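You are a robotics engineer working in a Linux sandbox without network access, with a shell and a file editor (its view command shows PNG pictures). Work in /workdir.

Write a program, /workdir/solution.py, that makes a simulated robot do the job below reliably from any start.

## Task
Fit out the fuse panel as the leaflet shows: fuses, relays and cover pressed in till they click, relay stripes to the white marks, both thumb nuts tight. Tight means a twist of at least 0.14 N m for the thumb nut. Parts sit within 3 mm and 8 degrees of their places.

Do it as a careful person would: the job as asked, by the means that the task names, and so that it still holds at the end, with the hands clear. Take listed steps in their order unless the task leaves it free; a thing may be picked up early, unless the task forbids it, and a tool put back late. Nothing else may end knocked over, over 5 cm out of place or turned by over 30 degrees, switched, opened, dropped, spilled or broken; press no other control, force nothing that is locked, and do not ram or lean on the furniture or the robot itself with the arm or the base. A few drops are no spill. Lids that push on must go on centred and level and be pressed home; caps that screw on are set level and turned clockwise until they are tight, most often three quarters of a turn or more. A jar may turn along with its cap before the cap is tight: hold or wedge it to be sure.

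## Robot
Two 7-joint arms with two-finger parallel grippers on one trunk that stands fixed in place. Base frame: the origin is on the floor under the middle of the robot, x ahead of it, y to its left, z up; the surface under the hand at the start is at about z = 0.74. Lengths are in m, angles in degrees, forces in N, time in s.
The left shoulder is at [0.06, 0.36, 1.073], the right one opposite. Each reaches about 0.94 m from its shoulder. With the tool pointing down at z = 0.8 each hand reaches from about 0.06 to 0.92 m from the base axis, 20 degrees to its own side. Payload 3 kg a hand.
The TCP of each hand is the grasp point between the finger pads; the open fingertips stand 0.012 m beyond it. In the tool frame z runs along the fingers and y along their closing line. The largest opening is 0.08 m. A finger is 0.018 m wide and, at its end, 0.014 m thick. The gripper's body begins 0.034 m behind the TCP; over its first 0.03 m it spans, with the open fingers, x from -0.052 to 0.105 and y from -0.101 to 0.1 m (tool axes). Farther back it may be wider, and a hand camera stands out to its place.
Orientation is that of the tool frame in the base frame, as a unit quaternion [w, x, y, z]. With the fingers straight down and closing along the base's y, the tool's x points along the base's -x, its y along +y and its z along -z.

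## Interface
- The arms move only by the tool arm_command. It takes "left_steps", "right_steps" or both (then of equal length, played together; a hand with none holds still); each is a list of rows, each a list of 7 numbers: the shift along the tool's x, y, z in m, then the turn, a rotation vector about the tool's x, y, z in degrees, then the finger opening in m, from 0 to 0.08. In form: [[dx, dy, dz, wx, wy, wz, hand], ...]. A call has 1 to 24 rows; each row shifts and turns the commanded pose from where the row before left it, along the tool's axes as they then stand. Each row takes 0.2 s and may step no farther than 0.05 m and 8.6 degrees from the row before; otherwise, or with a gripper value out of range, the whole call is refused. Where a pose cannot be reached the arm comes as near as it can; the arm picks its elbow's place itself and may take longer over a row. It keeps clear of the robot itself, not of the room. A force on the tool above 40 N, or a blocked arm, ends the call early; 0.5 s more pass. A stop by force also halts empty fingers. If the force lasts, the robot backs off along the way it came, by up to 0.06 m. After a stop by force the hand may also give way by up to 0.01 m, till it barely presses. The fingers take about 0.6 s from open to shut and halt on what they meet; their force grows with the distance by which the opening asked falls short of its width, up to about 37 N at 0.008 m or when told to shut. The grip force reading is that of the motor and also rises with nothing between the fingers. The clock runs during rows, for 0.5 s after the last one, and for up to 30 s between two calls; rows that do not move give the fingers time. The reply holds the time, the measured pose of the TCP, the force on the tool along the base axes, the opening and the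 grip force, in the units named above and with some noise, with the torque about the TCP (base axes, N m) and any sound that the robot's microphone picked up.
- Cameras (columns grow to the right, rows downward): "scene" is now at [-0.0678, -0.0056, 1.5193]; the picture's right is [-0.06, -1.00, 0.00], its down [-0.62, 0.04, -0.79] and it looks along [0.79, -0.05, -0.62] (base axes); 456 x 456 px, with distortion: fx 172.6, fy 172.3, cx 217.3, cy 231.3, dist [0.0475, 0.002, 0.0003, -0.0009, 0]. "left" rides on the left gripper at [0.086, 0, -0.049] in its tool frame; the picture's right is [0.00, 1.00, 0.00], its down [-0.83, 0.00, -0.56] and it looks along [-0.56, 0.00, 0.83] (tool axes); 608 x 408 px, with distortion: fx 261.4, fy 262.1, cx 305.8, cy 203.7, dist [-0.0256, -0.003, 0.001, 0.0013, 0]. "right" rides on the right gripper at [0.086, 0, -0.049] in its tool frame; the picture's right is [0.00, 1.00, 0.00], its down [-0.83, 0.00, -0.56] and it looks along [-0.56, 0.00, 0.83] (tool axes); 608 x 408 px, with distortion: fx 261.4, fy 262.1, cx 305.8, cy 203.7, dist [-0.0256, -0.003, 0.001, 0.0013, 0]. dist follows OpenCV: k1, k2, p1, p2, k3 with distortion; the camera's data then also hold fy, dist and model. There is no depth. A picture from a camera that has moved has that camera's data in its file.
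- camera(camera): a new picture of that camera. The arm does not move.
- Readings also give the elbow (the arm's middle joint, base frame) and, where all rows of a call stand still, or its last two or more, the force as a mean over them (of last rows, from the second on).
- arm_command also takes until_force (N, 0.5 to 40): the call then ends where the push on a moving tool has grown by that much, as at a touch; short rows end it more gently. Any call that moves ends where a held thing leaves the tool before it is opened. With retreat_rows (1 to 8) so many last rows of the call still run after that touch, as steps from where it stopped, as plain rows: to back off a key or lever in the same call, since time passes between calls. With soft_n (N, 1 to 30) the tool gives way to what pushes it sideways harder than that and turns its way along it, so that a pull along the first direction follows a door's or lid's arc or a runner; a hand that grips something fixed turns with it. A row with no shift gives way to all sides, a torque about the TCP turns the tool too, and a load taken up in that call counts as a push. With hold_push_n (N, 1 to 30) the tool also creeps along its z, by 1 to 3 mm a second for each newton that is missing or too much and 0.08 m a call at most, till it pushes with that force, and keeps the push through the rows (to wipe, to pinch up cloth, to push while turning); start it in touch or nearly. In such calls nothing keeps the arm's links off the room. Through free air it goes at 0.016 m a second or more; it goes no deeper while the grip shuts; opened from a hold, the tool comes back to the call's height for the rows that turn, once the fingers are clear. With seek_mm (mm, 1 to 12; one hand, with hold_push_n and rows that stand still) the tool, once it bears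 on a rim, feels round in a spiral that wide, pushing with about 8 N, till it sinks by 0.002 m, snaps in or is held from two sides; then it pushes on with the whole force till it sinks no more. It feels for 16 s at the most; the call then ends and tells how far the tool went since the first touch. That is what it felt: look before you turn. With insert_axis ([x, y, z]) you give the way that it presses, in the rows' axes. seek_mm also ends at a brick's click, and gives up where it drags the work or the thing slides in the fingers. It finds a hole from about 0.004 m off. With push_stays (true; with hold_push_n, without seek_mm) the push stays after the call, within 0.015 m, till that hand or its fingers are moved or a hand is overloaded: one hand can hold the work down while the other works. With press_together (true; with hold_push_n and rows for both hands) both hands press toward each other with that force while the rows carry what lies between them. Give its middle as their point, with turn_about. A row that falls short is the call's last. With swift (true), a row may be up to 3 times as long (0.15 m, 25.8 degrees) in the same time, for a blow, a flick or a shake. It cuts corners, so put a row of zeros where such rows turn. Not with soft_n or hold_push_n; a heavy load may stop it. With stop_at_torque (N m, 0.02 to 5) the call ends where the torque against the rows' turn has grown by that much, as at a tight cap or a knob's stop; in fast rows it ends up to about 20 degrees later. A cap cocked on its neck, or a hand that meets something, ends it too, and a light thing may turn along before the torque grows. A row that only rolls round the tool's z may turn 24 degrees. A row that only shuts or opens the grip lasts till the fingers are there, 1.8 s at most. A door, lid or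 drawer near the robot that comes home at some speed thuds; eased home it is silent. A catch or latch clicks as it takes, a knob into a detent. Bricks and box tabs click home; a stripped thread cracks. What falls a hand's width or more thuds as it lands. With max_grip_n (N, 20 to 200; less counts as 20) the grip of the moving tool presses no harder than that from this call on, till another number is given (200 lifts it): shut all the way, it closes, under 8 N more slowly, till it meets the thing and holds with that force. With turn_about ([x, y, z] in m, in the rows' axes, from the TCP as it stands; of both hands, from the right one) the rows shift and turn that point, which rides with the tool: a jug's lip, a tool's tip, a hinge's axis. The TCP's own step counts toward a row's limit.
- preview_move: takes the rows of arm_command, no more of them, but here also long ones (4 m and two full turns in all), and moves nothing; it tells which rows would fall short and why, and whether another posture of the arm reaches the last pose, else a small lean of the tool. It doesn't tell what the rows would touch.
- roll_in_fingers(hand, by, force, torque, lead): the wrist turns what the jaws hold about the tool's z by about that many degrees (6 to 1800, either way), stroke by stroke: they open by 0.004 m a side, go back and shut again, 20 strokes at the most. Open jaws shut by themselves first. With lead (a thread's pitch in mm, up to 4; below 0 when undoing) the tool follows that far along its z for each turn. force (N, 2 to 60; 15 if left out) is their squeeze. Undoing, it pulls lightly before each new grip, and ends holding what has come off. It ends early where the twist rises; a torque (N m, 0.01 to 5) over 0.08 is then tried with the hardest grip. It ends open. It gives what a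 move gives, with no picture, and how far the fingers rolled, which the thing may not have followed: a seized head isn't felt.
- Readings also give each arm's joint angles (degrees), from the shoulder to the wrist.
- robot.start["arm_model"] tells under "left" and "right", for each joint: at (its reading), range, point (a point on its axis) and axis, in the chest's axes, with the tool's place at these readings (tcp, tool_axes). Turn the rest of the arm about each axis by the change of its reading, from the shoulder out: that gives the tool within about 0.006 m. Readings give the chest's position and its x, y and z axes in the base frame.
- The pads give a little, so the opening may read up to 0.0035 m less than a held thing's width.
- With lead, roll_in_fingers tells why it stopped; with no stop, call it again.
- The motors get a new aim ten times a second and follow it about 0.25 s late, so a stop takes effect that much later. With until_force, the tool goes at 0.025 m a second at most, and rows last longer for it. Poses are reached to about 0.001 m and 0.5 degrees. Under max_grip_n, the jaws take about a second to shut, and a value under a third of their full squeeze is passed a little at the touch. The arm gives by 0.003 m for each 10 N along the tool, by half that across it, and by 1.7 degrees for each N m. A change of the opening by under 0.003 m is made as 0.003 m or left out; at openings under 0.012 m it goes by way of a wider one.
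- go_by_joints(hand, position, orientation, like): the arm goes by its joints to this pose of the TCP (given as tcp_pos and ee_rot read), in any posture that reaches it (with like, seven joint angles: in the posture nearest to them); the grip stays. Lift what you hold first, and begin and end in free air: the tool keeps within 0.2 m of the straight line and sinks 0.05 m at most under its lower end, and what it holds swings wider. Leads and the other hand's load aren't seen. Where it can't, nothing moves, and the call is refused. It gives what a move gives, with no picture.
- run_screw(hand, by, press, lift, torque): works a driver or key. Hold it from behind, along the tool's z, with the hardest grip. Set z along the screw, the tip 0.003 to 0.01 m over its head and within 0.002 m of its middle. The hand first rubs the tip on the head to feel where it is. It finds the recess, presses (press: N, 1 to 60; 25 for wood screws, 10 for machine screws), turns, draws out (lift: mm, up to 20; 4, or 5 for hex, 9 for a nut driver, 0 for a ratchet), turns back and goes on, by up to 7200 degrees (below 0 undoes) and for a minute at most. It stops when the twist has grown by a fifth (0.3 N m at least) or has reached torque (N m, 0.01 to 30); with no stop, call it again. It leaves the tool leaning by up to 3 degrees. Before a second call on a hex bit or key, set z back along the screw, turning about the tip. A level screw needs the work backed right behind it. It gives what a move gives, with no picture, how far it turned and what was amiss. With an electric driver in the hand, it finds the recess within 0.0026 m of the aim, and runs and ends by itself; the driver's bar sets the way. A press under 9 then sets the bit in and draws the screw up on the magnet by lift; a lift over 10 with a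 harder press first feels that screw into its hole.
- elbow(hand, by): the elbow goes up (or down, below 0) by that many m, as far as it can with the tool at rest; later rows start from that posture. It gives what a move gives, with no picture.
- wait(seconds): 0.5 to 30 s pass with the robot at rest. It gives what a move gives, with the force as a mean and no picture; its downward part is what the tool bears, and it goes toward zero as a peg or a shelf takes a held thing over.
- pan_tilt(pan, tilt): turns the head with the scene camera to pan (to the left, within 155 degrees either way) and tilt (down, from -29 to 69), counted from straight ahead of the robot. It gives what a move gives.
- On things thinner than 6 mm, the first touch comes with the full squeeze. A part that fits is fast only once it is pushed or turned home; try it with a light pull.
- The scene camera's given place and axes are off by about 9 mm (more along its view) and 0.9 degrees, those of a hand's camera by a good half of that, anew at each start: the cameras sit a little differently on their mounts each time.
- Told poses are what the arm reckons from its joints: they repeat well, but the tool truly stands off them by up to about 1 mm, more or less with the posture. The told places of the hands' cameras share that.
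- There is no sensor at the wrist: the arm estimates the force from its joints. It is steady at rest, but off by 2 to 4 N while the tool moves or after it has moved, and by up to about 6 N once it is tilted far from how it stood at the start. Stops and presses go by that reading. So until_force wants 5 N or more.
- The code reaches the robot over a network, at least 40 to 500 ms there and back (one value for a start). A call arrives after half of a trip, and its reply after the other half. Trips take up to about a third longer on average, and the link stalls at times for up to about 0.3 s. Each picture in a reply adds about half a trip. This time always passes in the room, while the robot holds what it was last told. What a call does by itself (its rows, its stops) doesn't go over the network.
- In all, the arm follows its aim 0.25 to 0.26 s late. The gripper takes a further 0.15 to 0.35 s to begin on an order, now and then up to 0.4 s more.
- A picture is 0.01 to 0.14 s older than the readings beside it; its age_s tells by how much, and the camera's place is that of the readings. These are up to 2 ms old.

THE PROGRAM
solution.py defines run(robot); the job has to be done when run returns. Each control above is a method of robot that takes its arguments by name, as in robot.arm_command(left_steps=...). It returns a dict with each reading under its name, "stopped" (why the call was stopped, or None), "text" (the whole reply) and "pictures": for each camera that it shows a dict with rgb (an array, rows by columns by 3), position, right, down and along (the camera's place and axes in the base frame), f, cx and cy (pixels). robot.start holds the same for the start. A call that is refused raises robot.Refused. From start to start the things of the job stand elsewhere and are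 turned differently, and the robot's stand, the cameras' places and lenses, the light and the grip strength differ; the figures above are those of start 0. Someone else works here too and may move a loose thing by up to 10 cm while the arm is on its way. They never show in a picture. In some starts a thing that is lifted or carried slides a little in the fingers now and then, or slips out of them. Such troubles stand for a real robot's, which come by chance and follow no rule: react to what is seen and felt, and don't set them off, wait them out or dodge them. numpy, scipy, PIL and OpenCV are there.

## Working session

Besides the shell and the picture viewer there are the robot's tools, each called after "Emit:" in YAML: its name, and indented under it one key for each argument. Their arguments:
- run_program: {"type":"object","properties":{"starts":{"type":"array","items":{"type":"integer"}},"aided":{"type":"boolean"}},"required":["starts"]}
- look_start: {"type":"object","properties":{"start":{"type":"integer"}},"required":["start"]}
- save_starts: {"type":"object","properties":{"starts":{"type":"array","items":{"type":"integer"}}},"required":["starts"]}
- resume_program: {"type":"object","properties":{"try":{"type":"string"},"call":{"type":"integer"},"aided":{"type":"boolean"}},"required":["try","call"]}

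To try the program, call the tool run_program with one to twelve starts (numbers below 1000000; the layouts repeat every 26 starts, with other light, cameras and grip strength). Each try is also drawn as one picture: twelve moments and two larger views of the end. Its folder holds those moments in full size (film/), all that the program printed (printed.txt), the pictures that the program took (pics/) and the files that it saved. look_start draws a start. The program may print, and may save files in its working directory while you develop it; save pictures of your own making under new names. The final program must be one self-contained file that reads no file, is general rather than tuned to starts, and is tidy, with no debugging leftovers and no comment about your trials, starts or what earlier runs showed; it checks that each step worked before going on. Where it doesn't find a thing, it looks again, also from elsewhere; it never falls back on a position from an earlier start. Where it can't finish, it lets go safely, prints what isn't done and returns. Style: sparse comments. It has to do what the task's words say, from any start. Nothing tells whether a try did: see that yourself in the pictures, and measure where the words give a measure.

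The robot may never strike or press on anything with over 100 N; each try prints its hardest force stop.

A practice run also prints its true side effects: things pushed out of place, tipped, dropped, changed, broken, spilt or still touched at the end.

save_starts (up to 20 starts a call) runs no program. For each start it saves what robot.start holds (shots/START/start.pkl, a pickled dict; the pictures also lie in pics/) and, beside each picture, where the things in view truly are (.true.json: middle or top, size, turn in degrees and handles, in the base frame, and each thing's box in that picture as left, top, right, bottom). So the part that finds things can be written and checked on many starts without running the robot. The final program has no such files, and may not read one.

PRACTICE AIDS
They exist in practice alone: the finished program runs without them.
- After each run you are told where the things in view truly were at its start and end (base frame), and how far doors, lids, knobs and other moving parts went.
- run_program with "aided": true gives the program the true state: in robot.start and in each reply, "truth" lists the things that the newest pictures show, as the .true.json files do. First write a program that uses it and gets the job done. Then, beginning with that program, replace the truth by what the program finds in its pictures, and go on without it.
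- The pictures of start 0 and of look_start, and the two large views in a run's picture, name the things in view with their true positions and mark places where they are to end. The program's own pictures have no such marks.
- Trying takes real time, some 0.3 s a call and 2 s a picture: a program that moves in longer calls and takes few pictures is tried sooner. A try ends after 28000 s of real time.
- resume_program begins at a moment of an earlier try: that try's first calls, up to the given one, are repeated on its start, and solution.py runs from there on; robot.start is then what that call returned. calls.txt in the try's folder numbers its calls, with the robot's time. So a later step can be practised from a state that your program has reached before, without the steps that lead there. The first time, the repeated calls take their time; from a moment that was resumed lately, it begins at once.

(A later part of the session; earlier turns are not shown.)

```bash
cd /workdir && cat src/a_head.py src/b_arm.py src/f_plan.py
```

```text
"""Fit out the fuse panel: four relays, eight fuses, the main link with its thumb nuts, the cover.

The hand cameras are calibrated on the panel's lettering, and known shapes are matched to their
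pictures to find every part. A relay or fuse is picked up as it lies and passed to the other hand,
which takes it by the head and presses it in.
"""
import collections
import contextlib
import copy
import functools
import itertools

import cv2
import numpy as np
from scipy.optimize import least_squares
from scipy.spatial.transform import Rotation

MM = 0.001
X, Y, Z = np.eye(3)


class Setback(Exception):
    """A step did not work out."""


class Missing(Exception):
    """A part is nowhere to be seen."""


# ---------------------------------------------------------------- poses (4 x 4, also in stacks)

def frame(axes=np.eye(3), origin=(0, 0, 0)):
    axes, origin = np.asarray(axes, float), np.asarray(origin, float)
    pose = np.zeros(np.broadcast_shapes(axes.shape[:-2], origin.shape[:-1]) + (4, 4))
    pose[..., :3, :3], pose[..., :3, 3], pose[..., 3, 3] = axes, origin, 1
    return pose


def shift(offset):
    return frame(origin=offset)


def spin(vector):
    vector = np.asarray(vector, float)
    return frame(Rotation.from_rotvec(vector.reshape(-1, 3)).as_matrix().reshape(vector.shape + (3,)))


def turn(axis, degrees):
    return spin(np.radians(degrees)[..., None] * axis)


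def inverse(pose):
    axes = np.swapaxes(pose[..., :3, :3], -1, -2)
    return frame(axes, -(axes @ pose[..., :3, 3:])[..., 0])


def carry(pose, points):
    points = np.asarray(points, float)
    moved = points @ np.swapaxes(pose[..., :3, :3], -1, -2)
    return moved + (pose[..., :3, 3] if points.ndim == 1 else pose[..., None, :3, 3])


def spot(pose):
    return pose[..., :3, 3]


def rotation_vector(pose):
    return Rotation.from_matrix(pose[..., :3, :3]).as_rotvec()


def heading(vector):
    return np.degrees(np.arctan2(vector[..., 1], vector[..., 0]))


def length(vector):
    return np.linalg.norm(vector, axis=-1)


def unit(vector):
    return vector / np.maximum(length(vector), 1e-9)[..., None]


def degrees_from(cosine):
    return np.degrees(np.arccos(np.clip(cosine, -1, 1)))


def apart(a, b):
    """Distance and angle between two poses."""
    cosine = ((a[..., :3, :3] * b[..., :3, :3]).sum((-1, -2)) - 1) / 2
    return length(spot(a) - spot(b)), degrees_from(cosine)


def downward(yaw=0.0, pitch=0.0):
    """Tool pointing down, its camera facing along yaw; pitch lowers the camera's side."""
    return turn(Z, yaw) @ turn(Y, 180 - np.asarray(pitch))


def grid(*ranges):
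    return np.stack(np.meshgrid(*ranges, indexing='ij'), -1).reshape(-1, len(ranges)).astype(float)


def span(half, step):
    return np.arange(-(half // step), half // step + 1) * step


# ---------------------------------------------------------------- arms

SOUNDS = {'snap': 'click', 'click': 'click', 'pop': 'pop'}


class Chain:
    """Joint model of one arm."""

    EASY = np.radians([10, 30, 0, 110, 0, 50, -45])
    STRAIN = np.array([0.3, 0, 1.0, 0, 0.25, 0, 0.02])

    def __init__(self, start, side):
        model = start['arm_model'][side]
        chest = frame(np.transpose(start['chest axes']), start['chest position'])
        self.zero = np.radians(model['at'])
        self.low, self.high = np.radians(np.array(model['range']) + [8, -8]).T
        self.low[3] = np.radians(40)
        self.axes = unit(np.array(model['axis'])) @ chest[:3, :3].T
        self.points = carry(chest, model['point'])
        self.tool = chest @ spin(rotation_vector(frame(np.transpose(model['tool_axes']))))
        self.tool[:3, 3] = carry(chest, model['tcp'])
        self.skew = np.cross(np.eye(3), self.axes[:, None])
        self.sign, self.refused = np.sign(self.points[1, 1]), []

    def forward(self, q):
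        rotation, origin = np.eye(3), np.zeros((len(q), 3))
        axes, points = np.empty((2, len(q), 7, 3))
        angle = (q - self.zero)[..., None, None]
        steps = np.eye(3) + np.sin(angle) * self.skew + (1 - np.cos(angle)) * (self.skew @ self.skew)
        for i, point in enumerate(self.points):
            axes[:, i], points[:, i] = rotation @ self.axes[i], rotation @ point + origin
            rotation = rotation @ steps[:, i]
            origin = points[:, i] - rotation @ point
        return frame(rotation, origin) @ self.tool, axes, points

    def descend(self, goals, q, rounds=40):
        for i in range(rounds):
            tool, axes, points = self.forward(q)
            miss = np.hstack([3 * (spot(goals) - spot(tool)), rotation_vector(goals @ inverse(tool))])
            slope = np.concatenate([3 * np.cross(axes, spot(tool)[:, None] - points), axes], -1)
            ease = self.STRAIN * (self.EASY - q)
            ease += 3 * (np.maximum(self.low + 0.45 - q, 0) - np.maximum(q - self.high + 0.45, 0))
            ease *= 0.3 * (i < rounds - 8)
            normal = np.swapaxes(slope, 1, 2) @ slope + 0.002 * np.eye(6)
            rest = miss[..., None] - np.swapaxes(slope, 1, 2) @ ease[..., None]
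            step = ease + (slope @ np.linalg.solve(normal, rest))[..., 0]
            q = np.clip(q + step / np.maximum(1, np.abs(step).max(1, keepdims=True) / 0.4), self.low, self.high)
        distance, angle = apart(goals, self.forward(q)[0])
        cramp = np.maximum(0.45 - np.minimum(q - self.low, self.high - q), 0)
        strain = (self.STRAIN * (q - self.EASY) ** 2 + 3 * cramp ** 2).sum(1)
        return q, np.where((distance < MM) & (angle < 0.5), strain, np.inf)

    def solve(self, goals):
        """The easiest posture for each goal and its strain, infinite where out of reach."""
        goals = goals.reshape(-1, 4, 4)
        seeds = np.tile(self.EASY, (len(goals), 2, 1))
        seeds[..., 6] = np.radians([-130, 40])
        q, strain = self.descend(np.repeat(goals, 2, 0), seeds.reshape(-1, 7))
        best = 2 * np.arange(len(goals)) + strain.reshape(-1, 2).argmin(1)
        across = np.maximum(-self.sign * spot(goals)[:, 1] - 0.3 * spot(goals)[:, 0], 0)
        strain = np.where(across < 0.1, strain[best] + (across / 0.06) ** 2, np.inf)
        for pose in self.refused:
            distance, angle = apart(goals, pose)
            strain[(distance < 0.03) & (angle < 35)] = np.inf
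        return q[best], strain


class Arm:
    def __init__(self, robot, side, state, sounds):
        self.robot, self.side, self.state, self.sounds = robot, side, state, sounds
        self.sign = 1 if side == 'left' else -1
        self.chain = Chain(robot.start, side)
        self.camera = Camera(robot.start['pictures'][side], self.pose)
        self.opening = min(self.width, 0.08)
        self.load = None

    @property
    def pose(self):
        w, x, y, z = self.state[self.side + '_ee_rot']
        return frame(Rotation.from_quat([x, y, z, w]).as_matrix(), self.state[self.side + '_tcp_pos'])

    @property
    def height(self):
        return self.state[self.side + '_tcp_pos'][2]

    @property
    def joints(self):
        return np.radians(self.state[self.side + '_joint angles'])

    @property
    def width(self):
        return self.state[self.side + '_grip_width']

    def free_roll(self, joints):
        """How many degrees the wrist can roll back and on, about the tool's z, from that posture."""
        tool, axes, _ = self.chain.forward(joints[None])
        room = np.degrees([joints[6] - self.chain.low[6], self.chain.high[6] - joints[6]]) - 15
        return room if axes[0, 6] @ tool[0, :3, 2] > 0 else room[::-1]

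    def note(self, reply):
        """Take in the readings and sounds; why the call stopped early, if it did."""
        self.state.update(reply)
        heard = reply['text'].partition('heard')[2]
        self.sounds.update(sound for word, sound in SOUNDS.items() if word in heard)
        return reply['stopped']

    def play(self, steps, **options):
        """Run steps in the tool's axes (m, degrees); returns why they stopped early, if they did."""
        rows = [[*map(float, step), float(self.opening)] for step in steps]
        for i in range(0, len(rows), 24):
            try:
                reply = self.robot.arm_command(**{self.side + '_steps': rows[i:i + 24]}, **options)
            except self.robot.Refused as refusal:
                raise Setback('the move was refused') from refusal
            if stopped := self.note(reply):
                return stopped

    def move(self, goal, step=0.03, rest=0, **options):
        """Straight to the goal; returns why it stopped early, if it did."""
        way = inverse(self.pose) @ goal
        twist = rotation_vector(way)
        count = int(max(1, np.ceil(length(spot(way)) / step), np.ceil(np.degrees(length(twist)) / 8)))
        steps = [[*spin(twist * i / count)[:3, :3].T @ spot(way) / count, *np.degrees(twist) / count]
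                 for i in range(count)]
        return self.play(steps + [np.zeros(6)] * rest, **options)

    def rise(self, height, **options):
        return self.move(shift(height * Z) @ self.pose, **options)

    def roll(self, degrees, step, **options):
        count = int(np.ceil(abs(degrees) / step))
        return self.play([[0, 0, 0, 0, 0, degrees / count]] * count, **options)

    def settle(self, goal, **options):
        """Down to the goal in two moves; the second makes up for what the first has missed."""
        halfway = shift(max(self.height - spot(goal)[2], 0) / 2 * Z) @ goal
        return self.move(halfway, step=0.012, **options) or self.move(goal, step=0.006, **options)

    def swing(self, goal, posture):
        x, y, z, w = Rotation.from_matrix(goal[:3, :3]).as_quat().tolist()
        try:
            return not self.note(self.robot.go_by_joints(
                hand=self.side, position=spot(goal).tolist(), orientation=[w, x, y, z],
                like=np.degrees(posture).tolist()))
        except self.robot.Refused:
            return False

    def grip(self, opening, **options):
        self.opening = min(opening, 0.08)
        self.play([np.zeros(6)], **options)

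    def holds(self):
        return self.load is not None and abs(self.width + MM - self.load.width) < 4 * MM

    def look(self):
        self.play([np.zeros(6)])
        return View(self.robot.camera(camera=self.side)['pictures'][self.side], self.camera, self.width)


# ---------------------------------------------------------------- planning

class Seat:
    """A part's place on the panel: x, y, z of its body's middle, and its yaw.

    Heights over that: entry, where it first can touch the panel; mouth, below which it has found its way
    in; proud, where the hand may let go. play: how far off it may be offered. All in mm.
    """

    def __init__(self, name, kind, place, yaw, entry, mouth, proud, play):
        self.name, self.kind = name, kind
        self.pose = shift(np.multiply(place, MM)) @ turn(Z, yaw) @ UPRIGHT
        self.entry, self.mouth, self.proud, self.play = entry * MM, mouth * MM, proud * MM, play * MM

    def bears(self, pose):
        """Whether a part at this pose in the panel's frame stands in the seat or in its mouth."""
        x, y, z = spot(pose) - spot(self.pose)
        sideways, upward = {'link': (2 * MM, 2.5 * MM), 'nut': (3.5 * MM, 13 * MM)}.get(self.kind.family, (0.01, 0.014))
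        angle = apart(pose, self.pose @ self.kind.alike)[1].min()
        return np.hypot(x, y) < sideways and -0.01 < z < upward and angle < 15


# In the leaflet's order.
SEATS = [
    *[Seat(f'{colour} relay {i + 1}', RELAYS[colour], (*RELAY_SOCKETS[i], 44), 90, 10, 9.6, 0, 2)
      for i, colour in enumerate(('black', 'blue', 'black', 'brown'))],
    *[Seat(f'{colour} fuse {i + 1}', FUSES[colour], (*FUSE_SLOTS[i], 44.5), 90, 10.5, 10.8, 0, 2.3)
      for i, colour in enumerate(('green', 'yellow', 'orange', 'yellow', 'blue', 'green', 'red', 'yellow'))],
    Seat('main link', MAIN_LINK, (*np.mean(STUDS, 0), 30.5), 0, 11, 7.8, 5, 1.4),
    *[Seat(f'thumb nut {i + 1}', THUMB_NUT, (*stud, 40.5), 0, 8, 10, 5, 1.4) for i, stud in enumerate(STUDS)],
    Seat('fuse cover', FUSE_COVER, (0, 0, 41), 90, 35, 4.8, 0, 2.3)]

BODY_CLOUD = np.vstack([HAND.skin(0.016), WRIST.skin(0.06)])
PAD = grid(np.r_[-7.5:8:3], [0], np.r_[-4.5:12:1]) * MM
LEANS = np.vstack([downward(0, np.arange(-42, 21, 2)), downward() @ turn(X, [-22, -11, 11, 22])])
HOVER = 0.045
EASY_GRIP, HOPELESS = 1.8, -20
Grasp = collections.namedtuple('Grasp', 'score arm tool opening load grip askew')


def finger_cloud(opening):
    return np.vstack([finger_boxes(opening).skin(0.01), finger_tips(opening).skin(0.0036)])


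def grasps(part, face, half, askew):
    """Tool poses that put the pads on a pair of the part's faces."""
    target, tools = part.pose @ face, []
    line = target[:3, 1]
    lines = [line, unit(line * [1, 1, 0])][:1 + (abs(line[2]) > 0.08)]
    offsets = {'nut': [0], 'link': [0, 8, -8], 'cover': [22, -22, 60, -60]}.get(
        part.kind.family, [0, 5, -5] if askew else [0, 2.5, -2.5, 5, -5, 8.5, -8.5, 10.5, -10.5])
    bites = [-4, 2, 5, 9.3] if askew else [-12, -9, -6, -3, 0, 2, 4, 5.5, 7, 8.2, 9.3]
    if part.kind is MAIN_LINK:
        bites = [5.5, 9.3]
    if askew:
        skews = span(45, 15) if part.kind.family in ('fuse', 'relay') else [0]
        lines = [(turn(Z, heading(line) + skew) @ turn(Y, slant))[:3, 0] for skew, slant in grid(skews, [0, -7, 7])]
    for closing in [side * line for line in lines for side in (1, -1)]:
        down = unit(closing * closing[2] - Z)
        base = frame(np.c_[np.cross(closing, down), closing, down], spot(target))
        local = inverse(base) @ target
        square = (np.degrees(np.arctan2(local[2, 0], local[0, 0])) + 45) % 90 - 45
        pitches = [square] + [pitch for pitch in range(-40, 21, 10) if abs(pitch - square) > 4]
        pitch, along, bite = grid([-42, -30, -15, 0, 14, 23] if askew else pitches, offsets, bites).T
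        depth = (8 - bite) * MM - np.abs(local[2, :3]) @ half
        tools.append(base @ shift(np.c_[along * MM, 0 * along, depth]) @ turn(Y, -pitch) @ shift(-8 * MM * Z))
    return np.vstack(tools)


def kept_above(tools, floor, opening):
    """The tool poses with their fingertips raised to the floor, each only once."""
    sunk = np.maximum(floor - carry(tools, finger_tips(opening).corners().reshape(-1, 3))[..., 2].min(1), 0)
    down = unit(tools[:, :3, 1] * tools[:, 2:3, 1] - Z)
    tools = shift(sunk[:, None] * down / down[:, 2:]) @ tools
    return tools[np.unique(np.round(tools[:, :3] * [50, 50, 50, 1000]).reshape(-1, 12), True, axis=0)[1]]


def pad_areas(tools, target, half):
    """In mm2, how much of the box's faces the worse-placed pad meets."""
    margins = half - np.abs(carry(inverse(target) @ tools[:, None], PAD + np.reshape([1, -1], (2, 1, 1)) * half[1] * Y))
    return 3 * (ramp(margins[..., 0], -MM, MM) * ramp(margins[..., 2], -MM, MM)).sum(2).min(1)


def end_on(held):
    """Whether a pad bears on the end that goes in; blades can bite into it and cling."""
    return np.abs(held[..., 1, 2]) > 0.5


def squared(held, face):
< truncated lines 354-378 >
...98 - angle, 0))
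    gaps = (finger_boxes(load.width) + finger_tips(load.width)).gaps(takers, finger_cloud(load.width + 0.006))
    return takers[np.argmax(gaps > min(2 * MM, gaps.max() - 1e-6))] if gaps.max() > 1.2 * MM + margin else None


class Planner:
    def __init__(self, bench, arms):
        self.bench, self.arms = bench, arms

    def room(self, tools, opening, without=None, load=None):
        """For each tool pose, the least gap between the hand, with its load, and the things on the table."""
        obstacles, table = self.bench.obstacles(without), self.bench.table
        fingers = finger_cloud(opening)
        if load is not None:
            fingers = np.vstack([fingers, load.boxes.skin(0.015)])
        lowest = [carry(tools, cloud)[..., 2].min(1) - table for cloud in (fingers, BODY_CLOUD)]
        return np.min([obstacles.gaps(tools, fingers, 0.03), obstacles.gaps(tools, BODY_CLOUD, 0.035) - 4 * MM,
                       np.maximum(5 * lowest[0], lowest[0]), lowest[1] - 3 * MM], 0)

    def seating(self, arm, load, seat, margin=-1.5 * MM):
        """The load's pose at its seat, turned to suit the arm; None if this grip can't put it there."""
        kind = load.kind
        if degrees_from(load.pose[2, 2]) > (4 if kind is THUMB_NUT else 16):
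            return None
        if abs(spot(load.pose)[0] - kind.off_centre) > 0.012 or kind.family == 'fuse' and abs(load.pose[1, 1]) < 0.9:
            return None
        places = self.bench.panel @ seat.pose @ kind.alike
        tools = shift(seat.proud * Z) @ places @ inverse(load.pose)
        postures, strain = arm.chain.solve(tools)
        if kind is THUMB_NUT:
            strain += [0.05 * abs(arm.free_roll(posture)[0] - 10) for posture in postures]
        strain[np.minimum(self.room(tools, load.width), self.room(tools, load.width + 0.008)) < margin] = np.inf
        best = strain.argmin()
        return places[best] if np.isfinite(strain[best]) else None

    def stance(self, seat):
        """An arm and the pose in which it would hold a part in the seat."""
        kind, place = seat.kind, self.bench.panel @ seat.pose
        load = Part(kind, shift([kind.off_centre, 0, kind.half[2] + 3 * MM]), width=2 * kind.half[1])
        for arm in sorted(self.arms, key=lambda arm: -arm.sign * spot(place)[1]):
            if (seating := self.seating(arm, load, seat, -np.inf)) is not None:
                return arm, seating @ inverse(load.pose)
        raise Setback('it is out of reach')

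    def can_finish(self, arm, load, seat):
        """Whether the load can go to its seat from this grip, at once or by way of the other hand."""
        if self.seating(arm, load, seat, -0.3 * MM) is not None:
            return True
        taker = handover(load)
        other = self.arms[arm is self.arms[0]]
        return taker is not None and self.seating(
            other, Part(load.kind, inverse(taker) @ load.pose, width=load.width), seat) is not None

    def assess(self, part, grip, tools, failed, askew):
        """Those of the tool poses that will do for this grip, as grasps for either arm."""
        kind, (face, half), options = part.kind, grip, []
        floor = self.bench.table - 0.5 * MM if kind is MAIN_LINK else self.bench.floor(spot(part.pose)) + 1.8 * MM
        tools = kept_above(tools, floor, 2 * half[1] + 0.014)
        areas, held = pad_areas(tools, part.pose @ face, half), inverse(tools) @ part.pose
        x, y, z = np.moveaxis(np.abs(carry(held, kind.shape.boxes.skin(0.004))), -1, 0)
        widths = np.where(kind is THUMB_NUT, 2 * half[1], 2 * (y * (x < 0.011) * (z < 0.0126)).max(1))
        skews = degrees_from(np.abs((held @ face)[:, 1, 1]))
        keep = (areas > 16) & (widths < 2 * half[1] + (5 + 0.7 * skews) * MM)
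        tools, areas, held, widths, skews = (a[keep] for a in (tools, areas, held, widths, skews))
        rooms = np.empty((3, len(tools)))
        for width in np.unique(np.round(widths, 3)):
            alike = np.round(widths, 3) == width
            rooms[:, alike] = [self.room(tools[alike], width + 2 * gap, part) / MM for gap in (0.007, 0.003, 0)]
        rooms = np.minimum(rooms[:2], rooms[2])
        usable = np.flatnonzero(rooms.max(0) > np.clip(rooms.max(initial=-99) - 1.5, -9, -3))
        if not len(usable):
            return options
        ease = 0.4 * np.minimum(rooms, 4) + np.minimum(rooms, 0) + [[0.6], [0]]
        scores = (ease.max(0) + 0.6 * np.log2(np.minimum(areas, 160) / 25) - degrees_from(-tools[:, 2, 2]) / 40
                  - skews / 40 - 15 * np.abs(spot(held)[:, 0] - kind.off_centre) - best_lean(kind, held)[0] / 25
                  - end_on(held) * (0.6 + 0.7 * spot(face).any()))
        for pose in failed:
            distance, angle = apart(tools, pose)
            scores -= 1.5 * (distance < 0.02) * (angle < 25)
        _, first, group = np.unique(np.round(8 * tools[usable, :3, 1:3]).reshape(-1, 6), True, True, axis=0)
        for arm in self.arms:
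            totals = scores[usable] - 0.4 * arm.chain.solve(tools[usable[first]])[1][group.ravel()]
            for i in np.argsort(-totals)[:min(np.isfinite(totals).sum(), 600)]:
                total, i = totals[i], usable[i]
                load = Part(kind, held[i], width=widths[i]) if askew else Part(
                    kind, squared(held[i], face), width=2 * half[1])
                options.append(Grasp(total, arm, tools[i], widths[i] + (0.014, 0.006)[ease[:, i].argmax()], load,
                                     grip, askew))
        return options

    def options(self, part, failed, askew):
        """Ways to pick the part up, square to its faces or askew; the best first."""
        options = [option for grip in part.kind.grips if abs((part.pose @ grip[0])[2, 1]) < 0.6
                   for option in self.assess(part, grip, grasps(part, *grip, askew), failed, askew)]
        return sorted(options, key=lambda option: -option.score)

    def varied(self, part, options, failed):
        """The grasps together with chance variants of the best ones; the best first."""
        chance, tip = np.random.default_rng(0), shift(0.01 * Z)
        for spread in (1, 0.6, 0.4):
            options = sorted(options, key=lambda option: -option.score)
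            for grip in part.kind.grips:
                leaders = [option for option in options if option.grip is grip][:16]
                if leaders and leaders[0].score > options[0].score - 2.5:
                    steps = spread * chance.normal(size=(250, 6)) * [0.0025, 0.001, 0.0015, 0.05, 0.06, 0.1]
                    tools = np.resize([option.tool for option in leaders], (250, 4, 4)) @ tip
                    tools = tools @ shift(steps[:, :3]) @ spin(steps[:, 3:]) @ inverse(tip)
                    options += self.assess(part, grip, tools, failed, True)
        return sorted(options, key=lambda option: -option.score)

    @staticmethod
    def reachable(grasp):
        return np.isfinite(grasp.arm.chain.solve(np.array([grasp.tool @ shift(-HOVER * Z), grasp.tool]))[1]).all()

    def grasp(self, part, seat=None, failed=()):
        """The best way to pick the part up, if possible one that leads on to the seat; None if there is none."""
        square = self.options(part, failed, False)
        best = next(filter(self.reachable, square[:60]), None)
        if best is None or best.score < EASY_GRIP:
            best = next(filter(self.reachable, self.varied(
                part, square + self.options(part, failed, True), failed)[:100]), best)
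        onward = (option for option in square if seat and best and option.score > best.score - 2.2
                  and (option.load.pose[2, 2] > 0.95 or handover(option.load, 2 * MM) is not None))
        return next((option for option in itertools.islice(onward, 40)
                     if self.reachable(option) and self.can_finish(option.arm, option.load, seat)), best)

    def grip_ease(self, part):
        grasp = self.grasp(part)
        return min(grasp.score, EASY_GRIP) if grasp else HOPELESS

    def crowded(self, part):
        """Whether the parts that go in before it would leave too little room to pick this one up."""
        bench = copy.copy(self.bench)
        turn_comes = max(i for i, seat in enumerate(SEATS) if seat.kind is part.kind)
        bench.fitted = [Part(seat.kind, bench.panel @ seat.pose) for seat in SEATS[:turn_comes]]
        if all(other.boxes.clearance(spot(part.pose)) > 0.125 for other in bench.fitted):
            return False
        later = Planner(bench, self.arms).grip_ease(part)
        return later < 0 or later < self.grip_ease(part) - 0.5

    def blocker(self, part):
        """A loose neighbour that is in the way of gripping the part and can be moved."""
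        bench, ease = copy.copy(self.bench), self.grip_ease(part)
        for other in self.bench.loose:
            if other is not part and other.kind is not MAIN_LINK and other.boxes.clearance(spot(part.pose)) < 0.11:
                bench.loose = [thing for thing in self.bench.loose if thing is not other]
                if min(Planner(bench, self.arms).grip_ease(part), self.grip_ease(other)) > ease + 0.8:
                    return other

    def slide(self, part, ease, failed=()):
        """A free way along the table that leaves the part easier to grip, with an arm and a fingertip hold for it."""
        obstacles, cloud, bench = self.bench.obstacles(part), part.boxes.skin(0.005), copy.copy(self.bench)
        bench.loose = [other for other in bench.loose if other is not part]
        paths = shift(turn(Z, np.arange(0, 360, 15))[:, None, :3, 0] * np.arange(0, 0.081, 0.005)[:, None])
        gaps = obstacles.gaps(paths.reshape(-1, 4, 4), cloud).reshape(paths.shape[:2])
        free = np.minimum.accumulate(gaps, 1) > min(gaps[0, 0], 0) - 2.5 * MM
        ways, gaps = (a[:, 3::2][free[:, 3::2]] for a in (spot(paths), gaps))
        promise = gaps - 0.1 * length(ways) - 0.4 * np.maximum(length((spot(part.pose) + ways)[:, :2]) - 0.8, 0)
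        holds, tried, best = self.fingertip_holds(part), [], None
        for way in ways[np.argsort(-promise)]:
            if any(unit(way) @ unit(other) > 0.8 for other in failed) or any(length(way - w) < 0.009 for w in tried):
                continue
            for arm, tool in holds:
                moved = shift(np.outer([0.5, 1], way)) @ tool
                if self.room(moved, 0, part).min() > 0 and np.isfinite(arm.chain.solve(moved)[1]).all():
                    tried.append(way)
                    new_ease = Planner(bench, self.arms).grip_ease(Part(part.kind, shift(way) @ part.pose))
                    if new_ease > ease + 0.8 or ease < -5 and best is None:
                        ease, best = new_ease - 0.6, (way, arm, tool)
                    break
            if len(tried) == 10 or ease > EASY_GRIP - 0.8:
                break
        return best

    def fingertip_holds(self, part):
        """Arms and poses in which their shut fingertips bear on the part's top; the best first."""
        up = np.abs(part.pose[2, :3]).argmax()
        top = spot(part.pose) + part.pose[:3, up] * np.sign(part.pose[2, up]) * part.kind.half[up]
        yaw, pitch, roll = grid(range(0, 360, 15), [0, -15, 15, -30, 30, -42], span(30.5, 15)).T
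        tools = downward(yaw, pitch) @ turn(X, roll)
        tips = carry(tools, finger_tips(0).corners().reshape(-1, 3))
        lowest = tips[..., 2:] < tips[..., 2:].min(1, keepdims=True) + 0.5 * MM
        tools = shift(top - (tips * lowest).sum(1) / lowest.sum(1)) @ tools
        room = self.room(tools, 0, part)
        tools, room, holds = tools[room > 0], room[room > 0], []
        for arm in self.arms * bool(len(tools)):
            strain = np.maximum(*(arm.chain.solve(shift(height * Z) @ tools)[1] for height in (-0.005, HOVER)))
            costs = 0.4 * strain + degrees_from(-tools[:, 2, 2]) / 40 - np.minimum(room / MM, 6) / 3
            holds += [(cost, arm, tool) for cost, tool in zip(costs, tools) if np.isfinite(cost)]
        return [hold[1:] for hold in sorted(holds, key=lambda hold: hold[0])[:60]]

    def siding(self, arm, failed):
        """A tool pose that puts the load down in the clear, lying the way that is easiest to take up."""
        load = arm.load
        lean = best_lean(load.kind, load.pose[None])[1][0]
        cloud = load.boxes.skin(0.015)
        lowest = carry(lean, np.vstack([cloud, finger_cloud(load.width + 0.02), BODY_CLOUD]))[:, 2].min()
        x, y, yaw = grid(np.r_[0.40:0.55:0.02], span(0.4, 0.02), range(0, 360, 30)).T
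        tools = shift(np.c_[x, y, 0 * x + self.bench.table + MM - lowest]) @ turn(Z, yaw) @ lean
        costs = 4 * np.hypot(3 * (x - 0.46), y) - 60 * self.bench.obstacles().gaps(tools, cloud)
        costs += (tools @ load.pose)[:, 0, 2] + sum(10 * (apart(tools, pose)[0] < 0.07) for pose in failed)
        best = np.argsort(costs)
        tools, costs = (a[np.r_[best[:40], best[40:1000:16]]] for a in (tools, costs))
        postures, strain = arm.chain.solve(tools)
        costs += 0.4 * strain + 10 * (self.room(tools, load.width + 0.02) < 0)
        return tools[costs.argmin()]

    def lookouts(self, point, distance):
        """An arm and two poses from which its camera sees the point well, from different sides."""
        yaw, pitch = grid(range(0, 360, 30), [0, -22, 12, 26]).T
        fixtures, best = self.bench.fixtures(), (np.inf, None, None)
        ring = point + grid([-0.015, 0.015], [-0.015, 0.015], [0.005])
        for arm in self.arms:
            tools = aimed(arm, point, distance, yaw, pitch)
            postures, strain = arm.chain.solve(tools)
            eyes = spot(tools @ arm.camera.mount)
            hidden = np.array([fixtures.hide(ring, eye).any(0).mean() for eye in eyes])
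            costs = np.where(self.room(tools, 0.08) > 0.015, 0.5 * strain + np.abs(pitch) / 40 + 2 * hidden, np.inf)
            rays = unit(eyes - point)
            pairs = costs + costs[:, None] + np.abs(degrees_from(rays @ rays.T) - 55) / 10
            pairs += 0.02 * np.abs(postures - arm.joints).sum(1)[:, None]
            order = list(np.unravel_index(pairs.argmin(), pairs.shape))
            if pairs.min() < best[0]:
                best = pairs.min(), arm, tools[order]
        if best[1] is None:
            raise Setback('it is out of reach')
        return best[1:]

    def clear_swing(self, arm, postures):
        """Whether the hand stays clear while the joints go evenly from each posture to the next."""
        path = np.vstack([np.linspace(a, b, int(np.abs(b - a).max() / 0.06) + 4)
                          for a, b in itertools.pairwise(postures)])
        return self.room(arm.chain.forward(path)[0], arm.width, load=arm.load).min() > 0.018


def aimed(arm, point, distance, yaw, pitch):
    """The tool pose that has the point in the middle of the camera's picture."""
    camera = downward(yaw, pitch) @ arm.camera.mount
    return shift(point - distance * camera[..., :3, 2] - spot(camera)) @ downward(yaw, pitch)
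```

```bash
cd /workdir && cat src/c_shapes.py; ls runs; ls runs/033_start137 | head -30; cat dev/t12.py dev/t13.py dev/slot.py dev/tr.sh
```

```text
# ---------------------------------------------------------------- shapes

class Boxes:
    """A set of oriented boxes."""

    def __init__(self, poses=(), halves=()):
        self.poses, self.halves = np.reshape(poses, (-1, 4, 4)), np.reshape(halves, (-1, 1, 3))
        self.back = inverse(self.poses)

    def __add__(self, other):
        return Boxes(np.vstack([self.poses, other.poses]), np.vstack([self.halves, other.halves]))

    def at(self, pose):
        return Boxes(pose @ self.poses, self.halves)

    def near(self, point, radius):
        keep = self.distances(point)[:, 0] < radius
        return Boxes(self.poses[keep], self.halves[keep])

    @staticmethod
    def outside(points, half):
        x, y, z = np.moveaxis(np.abs(points) - half, -1, 0)
        beyond = np.sqrt(np.maximum(x, 0) ** 2 + np.maximum(y, 0) ** 2 + np.maximum(z, 0) ** 2)
        return beyond + np.minimum(np.maximum(np.maximum(x, y), z), 0)

    def distances(self, points):
        return self.outside(carry(self.back, np.reshape(points, (-1, 3))), self.halves)

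    def gaps(self, poses, cloud, limit=0.05):
        """For each pose of a cloud of points, its least distance to the boxes, up to the limit."""
        gaps, middle = np.full(len(poses), limit), cloud.mean(0)
        nearby = self.distances(carry(poses, middle)) < length(cloud - middle).max() + limit
        for back, half, near in zip(self.back, self.halves, nearby):
            gaps[near] = np.minimum(gaps[near], self.outside(carry(back @ poses[near], cloud), half).min(1))
        return gaps

    def clearance(self, points):
        return self.distances(points).min(0, initial=1.0).reshape(np.shape(points)[:-1])

    def hide(self, points, eyes):
        """For each box, which of the points it hides from the eyes."""
        origin = carry(self.back, points)
        ray = carry(self.back, np.reshape(eyes, (-1, 3))) - origin + 1e-12
        first, second = (-self.halves - origin) / ray, (self.halves - origin) / ray
        enter, leave = np.minimum(first, second).max(-1), np.maximum(first, second).min(-1)
        return (enter < leave) & (leave > 0) & (enter < 1)

    def corners(self):
        return carry(self.poses, grid(*[[-1, 1]] * 3) * self.halves)

    def skin(self, pitch):
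        """Points along the boxes' edges and over their far faces."""
        clouds = []
        for pose, half in zip(self.poses, self.halves[:, 0]):
            points = grid(*[np.linspace(-1, 1, int(np.ceil(2 * h / pitch)) + 1) for h in half])
            clouds.append(carry(pose, points[((np.abs(points) == 1).sum(1) > 1) | (points[:, 2] == 1)] * half))
        return np.vstack(clouds)


class Piece:
    """A box or upright cylinder, in mm, with rounded edges and the paint that it shows."""

    def __init__(self, xs, ys, zs, paint=None, radius=0.0, sides=4):
        low, high = np.sort([xs, ys, zs]).T * MM
        self.centre, self.half = (low + high) / 2, (high - low) / 2
        self.paint, self.radius, self.sides = paint, radius * MM, sides

    def edges(self, pitch):
        """Rows of point, normal of one face, normal of the other face, length stood for."""
        half = self.half - self.radius
        angle = (np.arange(self.sides) + 0.5) * 2 * np.pi / self.sides
        ring = np.c_[np.cos(angle), np.sin(angle), 0 * angle] * half / np.cos(np.pi / self.sides)
        normals = unit(np.cross(np.roll(ring, -1, 0) - ring, Z))
        rows = []
        for i, corner in enumerate(ring):
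            lines = [(corner - half * Z, corner + half * Z, normals[i], normals[i - 1])]
            lines += [(corner + half * up, ring[(i + 1) % self.sides] + half * up, normals[i], up) for up in (Z, -Z)]
            for a, b, one, other in lines:
                count = int(np.ceil(length(b - a) / pitch)) if length(b - a) > 1.2 * MM else 0
                rows += [[*self.centre + a + (b - a) * (k + 0.5) / count, *one, *other, length(b - a) / count]
                         for k in range(count)]
        return np.array(rows)

    def faces(self):
        """Rows of point, normal, area stood for."""
        rows = []
        for axis, side in itertools.product(range(3), (1, -1)):
            normal, across = side * np.eye(3)[axis], np.delete(np.eye(3) * self.half, axis, 0)
            area = 4 * length(across).prod()
            if self.paint and length(across).min() > MM and (self.sides == 4 or axis == 2):
                spots = grid(*[[-0.6, 0, 0.6] if length(a) > 6 * MM else [-0.4, 0.4] for a in across]) @ across
                rows += [[*self.centre + normal * self.half + p, *normal, area / len(spots)] for p in spots]
        return np.reshape(rows, (-1, 7))


class Shape:
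    """Pieces that make a thing; the first is its body."""

    def __init__(self, *pieces, pitch=4.0):
        self.pieces = pieces
        self.boxes = boxes_of(pieces)
        edges = [p.edges(pitch * MM) for p in pieces]
        self.owner = np.repeat(np.arange(len(pieces)), [len(e) for e in edges])
        self.points, self.one, self.other, size = np.split(np.vstack(edges), [3, 6, 9], 1)
        self.size, self.radius = size[:, 0], np.array([p.radius for p in pieces])[self.owner]
        self.corners = self.boxes.corners().reshape(-1, 3)
        faces = [p.faces() for p in pieces]
        self.face_owner = np.repeat(np.arange(len(pieces)), [len(f) for f in faces])
        self.face_points, self.face_normals, self.areas = np.split(np.vstack(faces), [3, 6], 1)
        self.paints = np.array([p.paint or '' for p in pieces])

    def surface(self, poses, eye):
        """Visible face samples of all poses: pose index, sample index, point, area as seen."""
        eyes = carry(inverse(poses), eye)
        facing = (unit(eyes[:, None] - self.face_points) * self.face_normals).sum(-1)
        k, f = np.nonzero(facing > 0.15)
        shown = ~self.boxes.hide(self.face_points[f] + 0.02 * MM * self.face_normals[f], eyes[k]).any(0)
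        k, f = k[shown], f[shown]
        return k, f, carry(poses, self.face_points)[k, f], self.areas[f, 0] * facing[k, f]

    def outline(self, poses, eye):
        """Visible contour samples of all poses: pose index, sample index, point, outward normal."""
        eyes = carry(inverse(poses), eye)
        rays = eyes[:, None] - self.points
        k, e = np.nonzero((rays * self.one).sum(-1) * (rays * self.other).sum(-1) < 0)
        normal = unit(np.cross(np.cross(self.one[e], self.other[e]), rays[k, e]))
        normal *= np.sign((normal * (self.one + self.other)[e]).sum(-1, keepdims=True))
        point = self.points[e] + self.radius[e, None] * normal
        hidden = self.boxes.hide(point + 0.3 * MM * (normal + unit(rays[k, e])), eyes[k])
        hidden[self.owner[e], np.arange(len(e))] = False
        k, e, point, normal = (a[~hidden.any(0)] for a in (k, e, point, normal))
        axes = poses[k, :3, :3]
        return k, e, (axes @ point[..., None])[..., 0] + spot(poses)[k], (axes @ normal[..., None])[..., 0]


def about(centre, size):
    return centre - size / 2, centre + size / 2


def pads(opening):
    """The finger pads, by their outer, lower and far edges; the inner ones are grooved."""
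    inner = opening / MM / 2
    shape = Shape(*[Piece((-8.75, 8.75), (s * inner, s * (inner + 9.3)), (-5.4, 9.6), 'black') for s in (1, -1)],
                  pitch=1.5)
    x, y, z = np.abs(shape.points.T) / MM - [[0], [inner], [0]]
    shape.size *= (x > 8.7) & ((y > 2) & (y < 8) | (y > 9.2) & (z < 7))
    return shape


def boxes_of(pieces):
    return Boxes([shift(p.centre) for p in pieces], [p.half for p in pieces])


def finger_boxes(opening, layers=((9, 0, 14, -5.5, 10), (9.5, 8, 19, -12, -5.5), (10, 12, 25, -19, -12),
                                  (11, 3, 27, -34, -19))):
    return boxes_of([Piece((-x, x), side * (opening / MM / 2 + np.array([a, b])), (top, bottom))
                     for side in (1, -1) for x, a, b, top, bottom in layers])


def cable(width, course):
    """Boxes along a course of x, y and height, in mm."""
    starts, ends = np.array(course[:-1]) * MM, np.array(course[1:]) * MM
    poses = shift((starts + ends) / 2 * [1, 1, 0]) @ turn(Z, heading(ends - starts))
    return Boxes(poses, np.c_[length(ends - starts) / 2, np.full(len(ends), width * MM / 2), (starts + ends)[:, 2] / 2])


def finger_tips(opening):
    return finger_boxes(opening, [(9, 0, 14, 11.9, 12)])


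HAND = boxes_of([Piece((-32, 32), (-101, 101), (-105, -34)), Piece((-52, -32), (-12, 12), (-66, -34)),
                 Piece((32, 105), (-25, 25), (-80, -34))])
WRIST = boxes_of([Piece((-55, 55), (-55, 55), (-280, -105))])

# The panel's frame: on the table under the middle of the fuse block, x away from the robot.
PLATE_TOP = 18
FUSE_SLOTS = [(0, 77 - 22 * i) for i in range(8)]
RELAY_SOCKETS = [(77.2, 77.7 - 50 * i) for i in range(4)]
STUDS = [(8.8, -142.2), (60.8, -142.2)]
PANEL = Shape(
    Piece((-46, 109.5), (-169.5, 109), (0, PLATE_TOP)), Piece((-8, 78), (-156.5, -128), (18, 29), 'red'),
    Piece((-19, 19), (-92, 92), (18, 32)),
    *[Piece(about(x, 30), about(y, 30), (18, 30)) for x, y in RELAY_SOCKETS],
    *[Piece(about(x, 6), about(y, 6), (29, 40)) for x, y in STUDS],
    *[Piece(about(x, 21), ys, (0, 5)) for x in (-22, 84) for ys in ((109, 126), (-187, -169))],
    Piece((139, 168), (93, 132), (0, 16)))
PANEL_MARKS = [PANEL.pieces[1], Piece((-24, 19), (-92, 92), (18, 32), 'black'),
               Piece((57, 92), (-87, 93), (18, 30), 'black')]
LOOM = (cable(11, [(153.5, 93, 10), (154, 0, 9), (152, -45, 8), (143, -90, 8)])
        + cable(7, [(145, -90, 8), (135, -123, 10), (124, -139, 12), (110, -143, 12)])
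        + cable(6, [(139, -85, 8), (128, -103, 11), (110, -111, 12)])
        + cable(34, [(110, 15, 11), (132, 13, 11)]) + cable(22, [(132, 11, 8), (148, -6, 8)]))
# Lettering on the plate: centre of its ink, half height and half width of a window around it.
LABELS = np.array(
    [(-34.8, y, 8, 11) for y in (76.75, 54.85, 32.55, 10.75, -10.95, -33.45, -55.2, -77.45)]
    + [(52.75, 77.9, 7, 20), (52.45, 27.8, 7, 20), (52.45, -22.45, 7, 17), (52.45, -73.0, 7, 20),
       (-24.6, -141.75, 6, 23.5)]) * MM
LABEL_SPOTS = np.c_[LABELS[:, :2], np.full(len(LABELS), PLATE_TOP * MM)]


# Parts have their origin in the body's middle and z pointing the way they go in.
def fuse_shape(colour):
    shape = Shape(Piece((-4, 4), (-14, 14), (-11, 11), colour, 1.4),
                  Piece((-4.5, 4.5), (-14.5, 14.5), (-11, -8), colour, 0.9),
                  *[Piece((-0.5, 0.5), about(y, 8), (11, 22.8)) for y in (8.4, -8.4)])
    shape.size *= np.choose(shape.owner, [1, 0.5 * (shape.points[:, 2] < -9.2 * MM), 2, 2])
    shape.areas[shape.face_owner == 1] *= 0.3
    return shape


def relay_shape(colour):
    blades = [Piece(about(x, 1), about(y, 6.3), (12, 24), 'blade') for x, y in ((6.7, 0), (-6.7, 6.4), (-6.7, -6.4))]
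    return Shape(Piece((-13, 13), (-13, 13), (-12.1, 12.1), colour, 1.2), *blades,
                 Piece((6.5, 11), (-11, 11), (-12.45, -12.4), 'white'))


def hole(x, diameter, z, paint=None):
    return Piece(about(x, diameter), about(0, diameter), about(z, 0.1), paint, sides=8)


NUT = Shape(Piece((-10.2, 10.2), (-10.2, 10.2), (-4.5, 4.5), 'brass', 0.6, 20),
            Piece((-7, 7), (-7, 7), (4.5, 8.5), sides=12), hole(0, 6.6, -4.55, 'black'), hole(0, 6.6, 8.55, 'black'))
NUT.areas[NUT.face_owner > 1] *= 2
LINK = Shape(Piece((-38, 38), (-10, 10), (-1.4, 1.4), 'copper'), hole(26, 7.5, -1.45), hole(-26, 7.5, -1.45))
COVER = Shape(Piece((-96.5, 96.5), (-22.5, 22.5), (-20, 20), 'glass'), pitch=8)
FUSE_RACK = Shape(Piece((-56, 56), (-82, 82), (0, 4), 'wood'),
                  *[Piece(about(x, 39), (-79, 79), (4, 18)) for x in (32, -32)], pitch=12)
RELAY_RACK = Shape(Piece((-56, 56), (-55, 55), (0, 4), 'wood'),
                   *[Piece(about(x, 31), about(y, 30), (4, 17)) for x, y in grid([-32, 32], [-30, 30])], pitch=10)
LINK_REST = Shape(Piece((-50, 50), (-16, 16), (0, 4), 'wood'), Piece((-47, 47), (-7, 7), (4, 14)), pitch=8)

SLOPE = turn(Y, 31)
LEAFLET = boxes_of([Piece((-2, 30), (-211, 211), (0, 315))]).at(SLOPE) + boxes_of(
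    [Piece((x, 198), (-211, 211), (0, z)) for x, z in ((0, 8), (60, 100), (120, 200))])
002_start1
004_start0
005_start0
006_start0
006_start26
007_start0
008_start0
009_start0
010_start0
011_start0
012_start0
013_start0
013_start1
013_start10
013_start11
013_start2
013_start3
013_start4
013_start5
013_start6
013_start7
013_start8
013_start9
014_start0
015_start0
016_start0
016_start3
017_start12
017_start13
017_start14
018_start15
018_start16
019_start17
019_start18
019_start19
019_start20
019_start21
019_start22
019_start23
019_start24
019_start25
020_start12
020_start17
020_start2
021_start1
021_start12
021_start13
021_start14
021_start15
021_start16
021_start17
021_start18
021_start19
021_start2
021_start22
021_start23
022_start1
022_start12
022_start13
022_start15
022_start16
022_start19
022_start2
022_start22
022_start23
023_start0
023_start3
023_start4
023_start5
023_start6
024_start0
024_start10
024_start6
024_start7
024_start8
024_start9
025_start11
025_start13
025_start16
025_start22
025_start3
025_start4
025_start5
025_start7
025_start9
026_start105
026_start106
026_start116
026_start118
026_start119
026_start124
026_start125
026_start128
026_start129
027_start104
027_start110
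027_start111
027_start112
027_start114
027_start121
027_start122
027_start123
027_start127
028_start105
028_start106
028_start114
028_start125
029_start114
030_start105
030_start106
030_start114
030_start125
031_start105
031_start106
031_start114
031_start125
032_start105
032_start12
032_start125
032_start18
032_start7
033_start107
033_start108
033_start109
033_start113
033_start115
033_start117
033_start120
033_start126
033_start137
calls.txt
film
film.png
pics
printed.txt
solution.py
from data import *
import os
for run in [r.split('/')[-1] for r in sorted(glob.glob('/workdir/runs/0[12]*_start*')) if os.path.exists(r+'/calls.pkl') and int(r.split('/')[-1][:3])>=19]:
    try: cs=calls(run)
    except Exception as e: continue
    seated=[]; ev=[]; words=set()
    for i,c in enumerate(cs):
        heard=c['text'].partition('heard')[2].split('\n')[0]; words.add(heard)
        ts=[t for t in c.get('truth',[]) if t['name'].split()[-1] in('fuse','relay')]
        if 'snap' in heard:
            h='left' if 'left_steps' in c['args'] or c['args'].get('hand')=='left' else 'right'; p=np.array(c[h+'_tcp_pos'])
            near=[t for t in ts if np.hypot(*(np.array(t['centre'][:2])-p[:2]))<.012 and t['centre'][2]<.781]
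            if near: seated.append([near[0]['name'],np.array(near[0]['centre']),i,False])
        if 'pop' in heard: ev.append(f'POP@{i+1}')
        for s in seated:
            m=[t for t in ts if t['name']==s[0] and np.linalg.norm(np.array(t['centre'])-s[1])<.015]
            if m and i>s[2]+3:
                off=np.linalg.norm(np.array(m[0]['centre'])-s[1])>.0018 or m[0]['tilt']>1
                if off!=s[3]: ev.append(f"{s[0]}@{i+1} {'OFF' if off else 'back'} {m[0]['centre']} tilt {m[0]['tilt']} {c['call']}"); s[3]=off
    print(run,len(seated),words-{'',': snap'} or '',ev)
from data import *
import os,collections
hist=collections.Counter()
for run in [r.split('/')[-1] for r in sorted(glob.glob('/workdir/runs/0[12]*_start*')) if os.path.exists(r+'/calls.pkl') and int(r.split('/')[-1][:3])>=21]:
    try: cs=calls(run)
    except Exception as e: continue
    seated=[]
    for i,c in enumerate(cs):
        heard=c['text'].partition('heard')[2].split('\n')[0]
        ts=[t for t in c.get('truth',[]) if t['name'].split()[-1] in('fuse','relay','cover')]
        if 'snap' in heard:
            h='left' if 'left_steps' in c['args'] or c['args'].get('hand')=='left' else 'right'; p=np.array(c[h+'_tcp_pos'])
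            near=sorted([t for t in ts if np.hypot(*(np.array(t['centre'][:2])-p[:2]))<.012 and t['centre'][2]<.783],key=lambda t:np.hypot(*(np.array(t['centre'][:2])-p[:2])))
            if near: seated.append([near[0]['name'],np.array(near[0]['centre']),i,[]])
        for s in seated:
            m=[t for t in ts if t['name']==s[0] and np.linalg.norm(np.array(t['centre'])-s[1])<.008]
            if m:
                k=(m[0]['tilt'],m[0]['yaw'],m[0]['foot_top_z'][1])
                if not s[3] or s[3][-1][1]!=k: s[3].append((i-s[2],k))
    for s in seated:
        hist[s[0].split()[-1],s[3][-1][1][0]]+=1
        if max(k[1][0] for k in s[3])>=3: print(run,s[0],s[2]+1,s[3][:9])
print(sorted(hist.items()))
"""slot.py run x y z from to [half]: crops of one place from all hand pictures, with a seated fuse's top drawn"""
import sys,glob,json,cv2,numpy as np,re
run=sys.argv[1]; c=np.array(list(map(float,sys.argv[2:5]))); a,b=map(int,sys.argv[5:7]); half=float(sys.argv[7]) if len(sys.argv)>7 else .035
out=[]
for f in sorted(glob.glob(f'/workdir/runs/{run}/pics/*t.png'),key=lambda f:int(f.split('/')[-1].split('_')[0])):
    n=int(f.split('/')[-1].split('_')[0])
    if not a<=n<=b: continue
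    j=json.load(open(f[:-4]+'.json')); R=np.array([j['right'],j['down'],j['along']]); p=np.array(j['position'])
    def pr(P):
        q=(np.atleast_2d(P)-p)@R.T; uv=q[:,:2]/q[:,2:]; r2=(uv**2).sum(1,keepdims=True); d=j['dist']
        return uv*(1+d[0]*r2+d[1]*r2**2)*j['f']+[j['cx'],j['cy']],q[:,2]
    uv,z=pr(c); uv=uv[0]
    if z[0]<.03 or z[0]>.33 or not(5<uv[0]<603 and 5<uv[1]<403): continue
    s=90/(half*j['f']/z[0]); M=np.array([[-s,0,90+s*uv[0]],[0,-s,90+s*uv[1]]])
    im=cv2.warpAffine(cv2.imread(f),M,(180,180),flags=cv2.INTER_CUBIC); im=np.clip(im*1.4,0,255).astype(np.uint8)
    cv2.putText(im,f.split('/')[-1][:-4],(2,12),0,.42,(255,0,255),1); out.append(im)
while len(out)%8: out.append(np.zeros_like(out[0]))
cv2.imwrite('/workdir/tmp/s.png',np.vstack([np.hstack(out[i:i+8]) for i in range(0,len(out),8)])); print(len(out))
# tr.sh run from to [width]
awk -v a=$2 -v b=$3 '{n=substr($1,2)+0} /^\[/ && n>=a && n<=b' /workdir/runs/$1/trace.txt | sed -E 's/ q \[[^]]*\]//; s/like \[[^]]*\]//; s/arm_co/ac/; s/Mz [-0-9.]+ //; s/ t [0-9.]+//; s/(0\.0[0-9]{3})[0-9]+/\1/; s/until_force/uf/; s/ +/ /g' | cut -c1-${4:-170}
```

```bash
cd /workdir && cat runs/033_start137/printed.txt; head -5 runs/033_start137/calls.txt; sed -n 860,950p runs/033_start137/calls.txt | cut -c1-200; ls runs/033_start137/pics | awk -F_ '$1>=850 && $1<=960' | grep png | tr '\n' ' '
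```

```text
The panel is fitted out.
1 1.3 s arm_command
2 2.2 s arm_command
3 3.8 s go_by_joints
4 5.2 s go_by_joints
5 6.1 s arm_command
860 1679.9 s arm_command
861 1680.1 s camera
862 1681.6 s arm_command
863 1683.7 s arm_command
864 1684.5 s arm_command
865 1686.3 s arm_command
866 1687.8 s arm_command
867 1689.0 s arm_command
868 1693.7 s go_by_joints
869 1694.6 s arm_command
870 1694.8 s camera
871 1696.2 s arm_command
872 1700.1 s go_by_joints
873 1702.9 s arm_command
874 1704.5 s arm_command
875 1706.1 s arm_command
876 1707.4 s arm_command
877 1709.4 s arm_command
878 1713.1 s go_by_joints
879 1714.0 s arm_command
880 1714.1 s camera
881 1717.3 s go_by_joints
882 1720.0 s arm_command
883 1720.9 s arm_command
884 1721.1 s camera
885 1722.1 s arm_command
886 1723.2 s arm_command
887 1724.9 s arm_command
888 1728.1 s arm_command
889 1729.3 s arm_command
890 1730.8 s arm_command
891 1733.6 s go_by_joints
892 1737.1 s go_by_joints
893 1738.3 s arm_command
894 1739.2 s arm_command
895 1739.4 s camera
896 1742.5 s go_by_joints
897 1743.3 s arm_command
898 1743.5 s camera
899 1745.9 s go_by_joints
900 1747.3 s arm_command
901 1748.2 s arm_command
902 1748.4 s camera
903 1749.9 s arm_command
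904 1752.0 s arm_command
905 1752.8 s arm_command
906 1754.8 s arm_command
907 1756.3 s arm_command
908 1757.5 s arm_command
909 1760.5 s go_by_joints
910 1761.4 s arm_command
911 1761.6 s camera
912 1762.9 s arm_command
913 1766.9 s go_by_joints
914 1769.6 s arm_command
915 1771.2 s arm_command
916 1772.5 s arm_command
917 1773.8 s arm_command
918 1775.1 s arm_command
919 1778.8 s go_by_joints
920 1779.7 s arm_command
921 1779.9 s camera
922 1783.0 s go_by_joints
923 1785.8 s arm_command
924 1786.7 s arm_command
925 1786.9 s camera
926 1787.9 s arm_command
927 1788.9 s arm_command
928 1791.0 s arm_command
929 1794.0 s arm_command
930 1795.3 s arm_command
931 1796.8 s arm_command
932 1799.1 s go_by_joints
933 1800.9 s arm_command
934 1801.7 s arm_command
935 1801.9 s camera
936 1805.2 s go_by_joints
937 1806.0 s arm_command
938 1806.2 s camera
939 1814.9 s go_by_joints
940 1816.2 s arm_command
941 1817.1 s arm_command
942 1817.4 s camera
943 1819.0 s arm_command
944 1821.0 s arm_command
945 1821.9 s arm_command
946 1823.6 s arm_command
947 1825.1 s arm_command
948 1826.2 s arm_command
949 1830.0 s go_by_joints
950 1833.5 s arm_command
852_left.png 856_left.png 867_left.png 870_left.png 873_left.png 876_left.png 888_left.png 891_left.png 896_left.png 917_right.png 921_right.png 926_left.png 935_left.png 945_right.png 949_right.png 960_left.png 
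```

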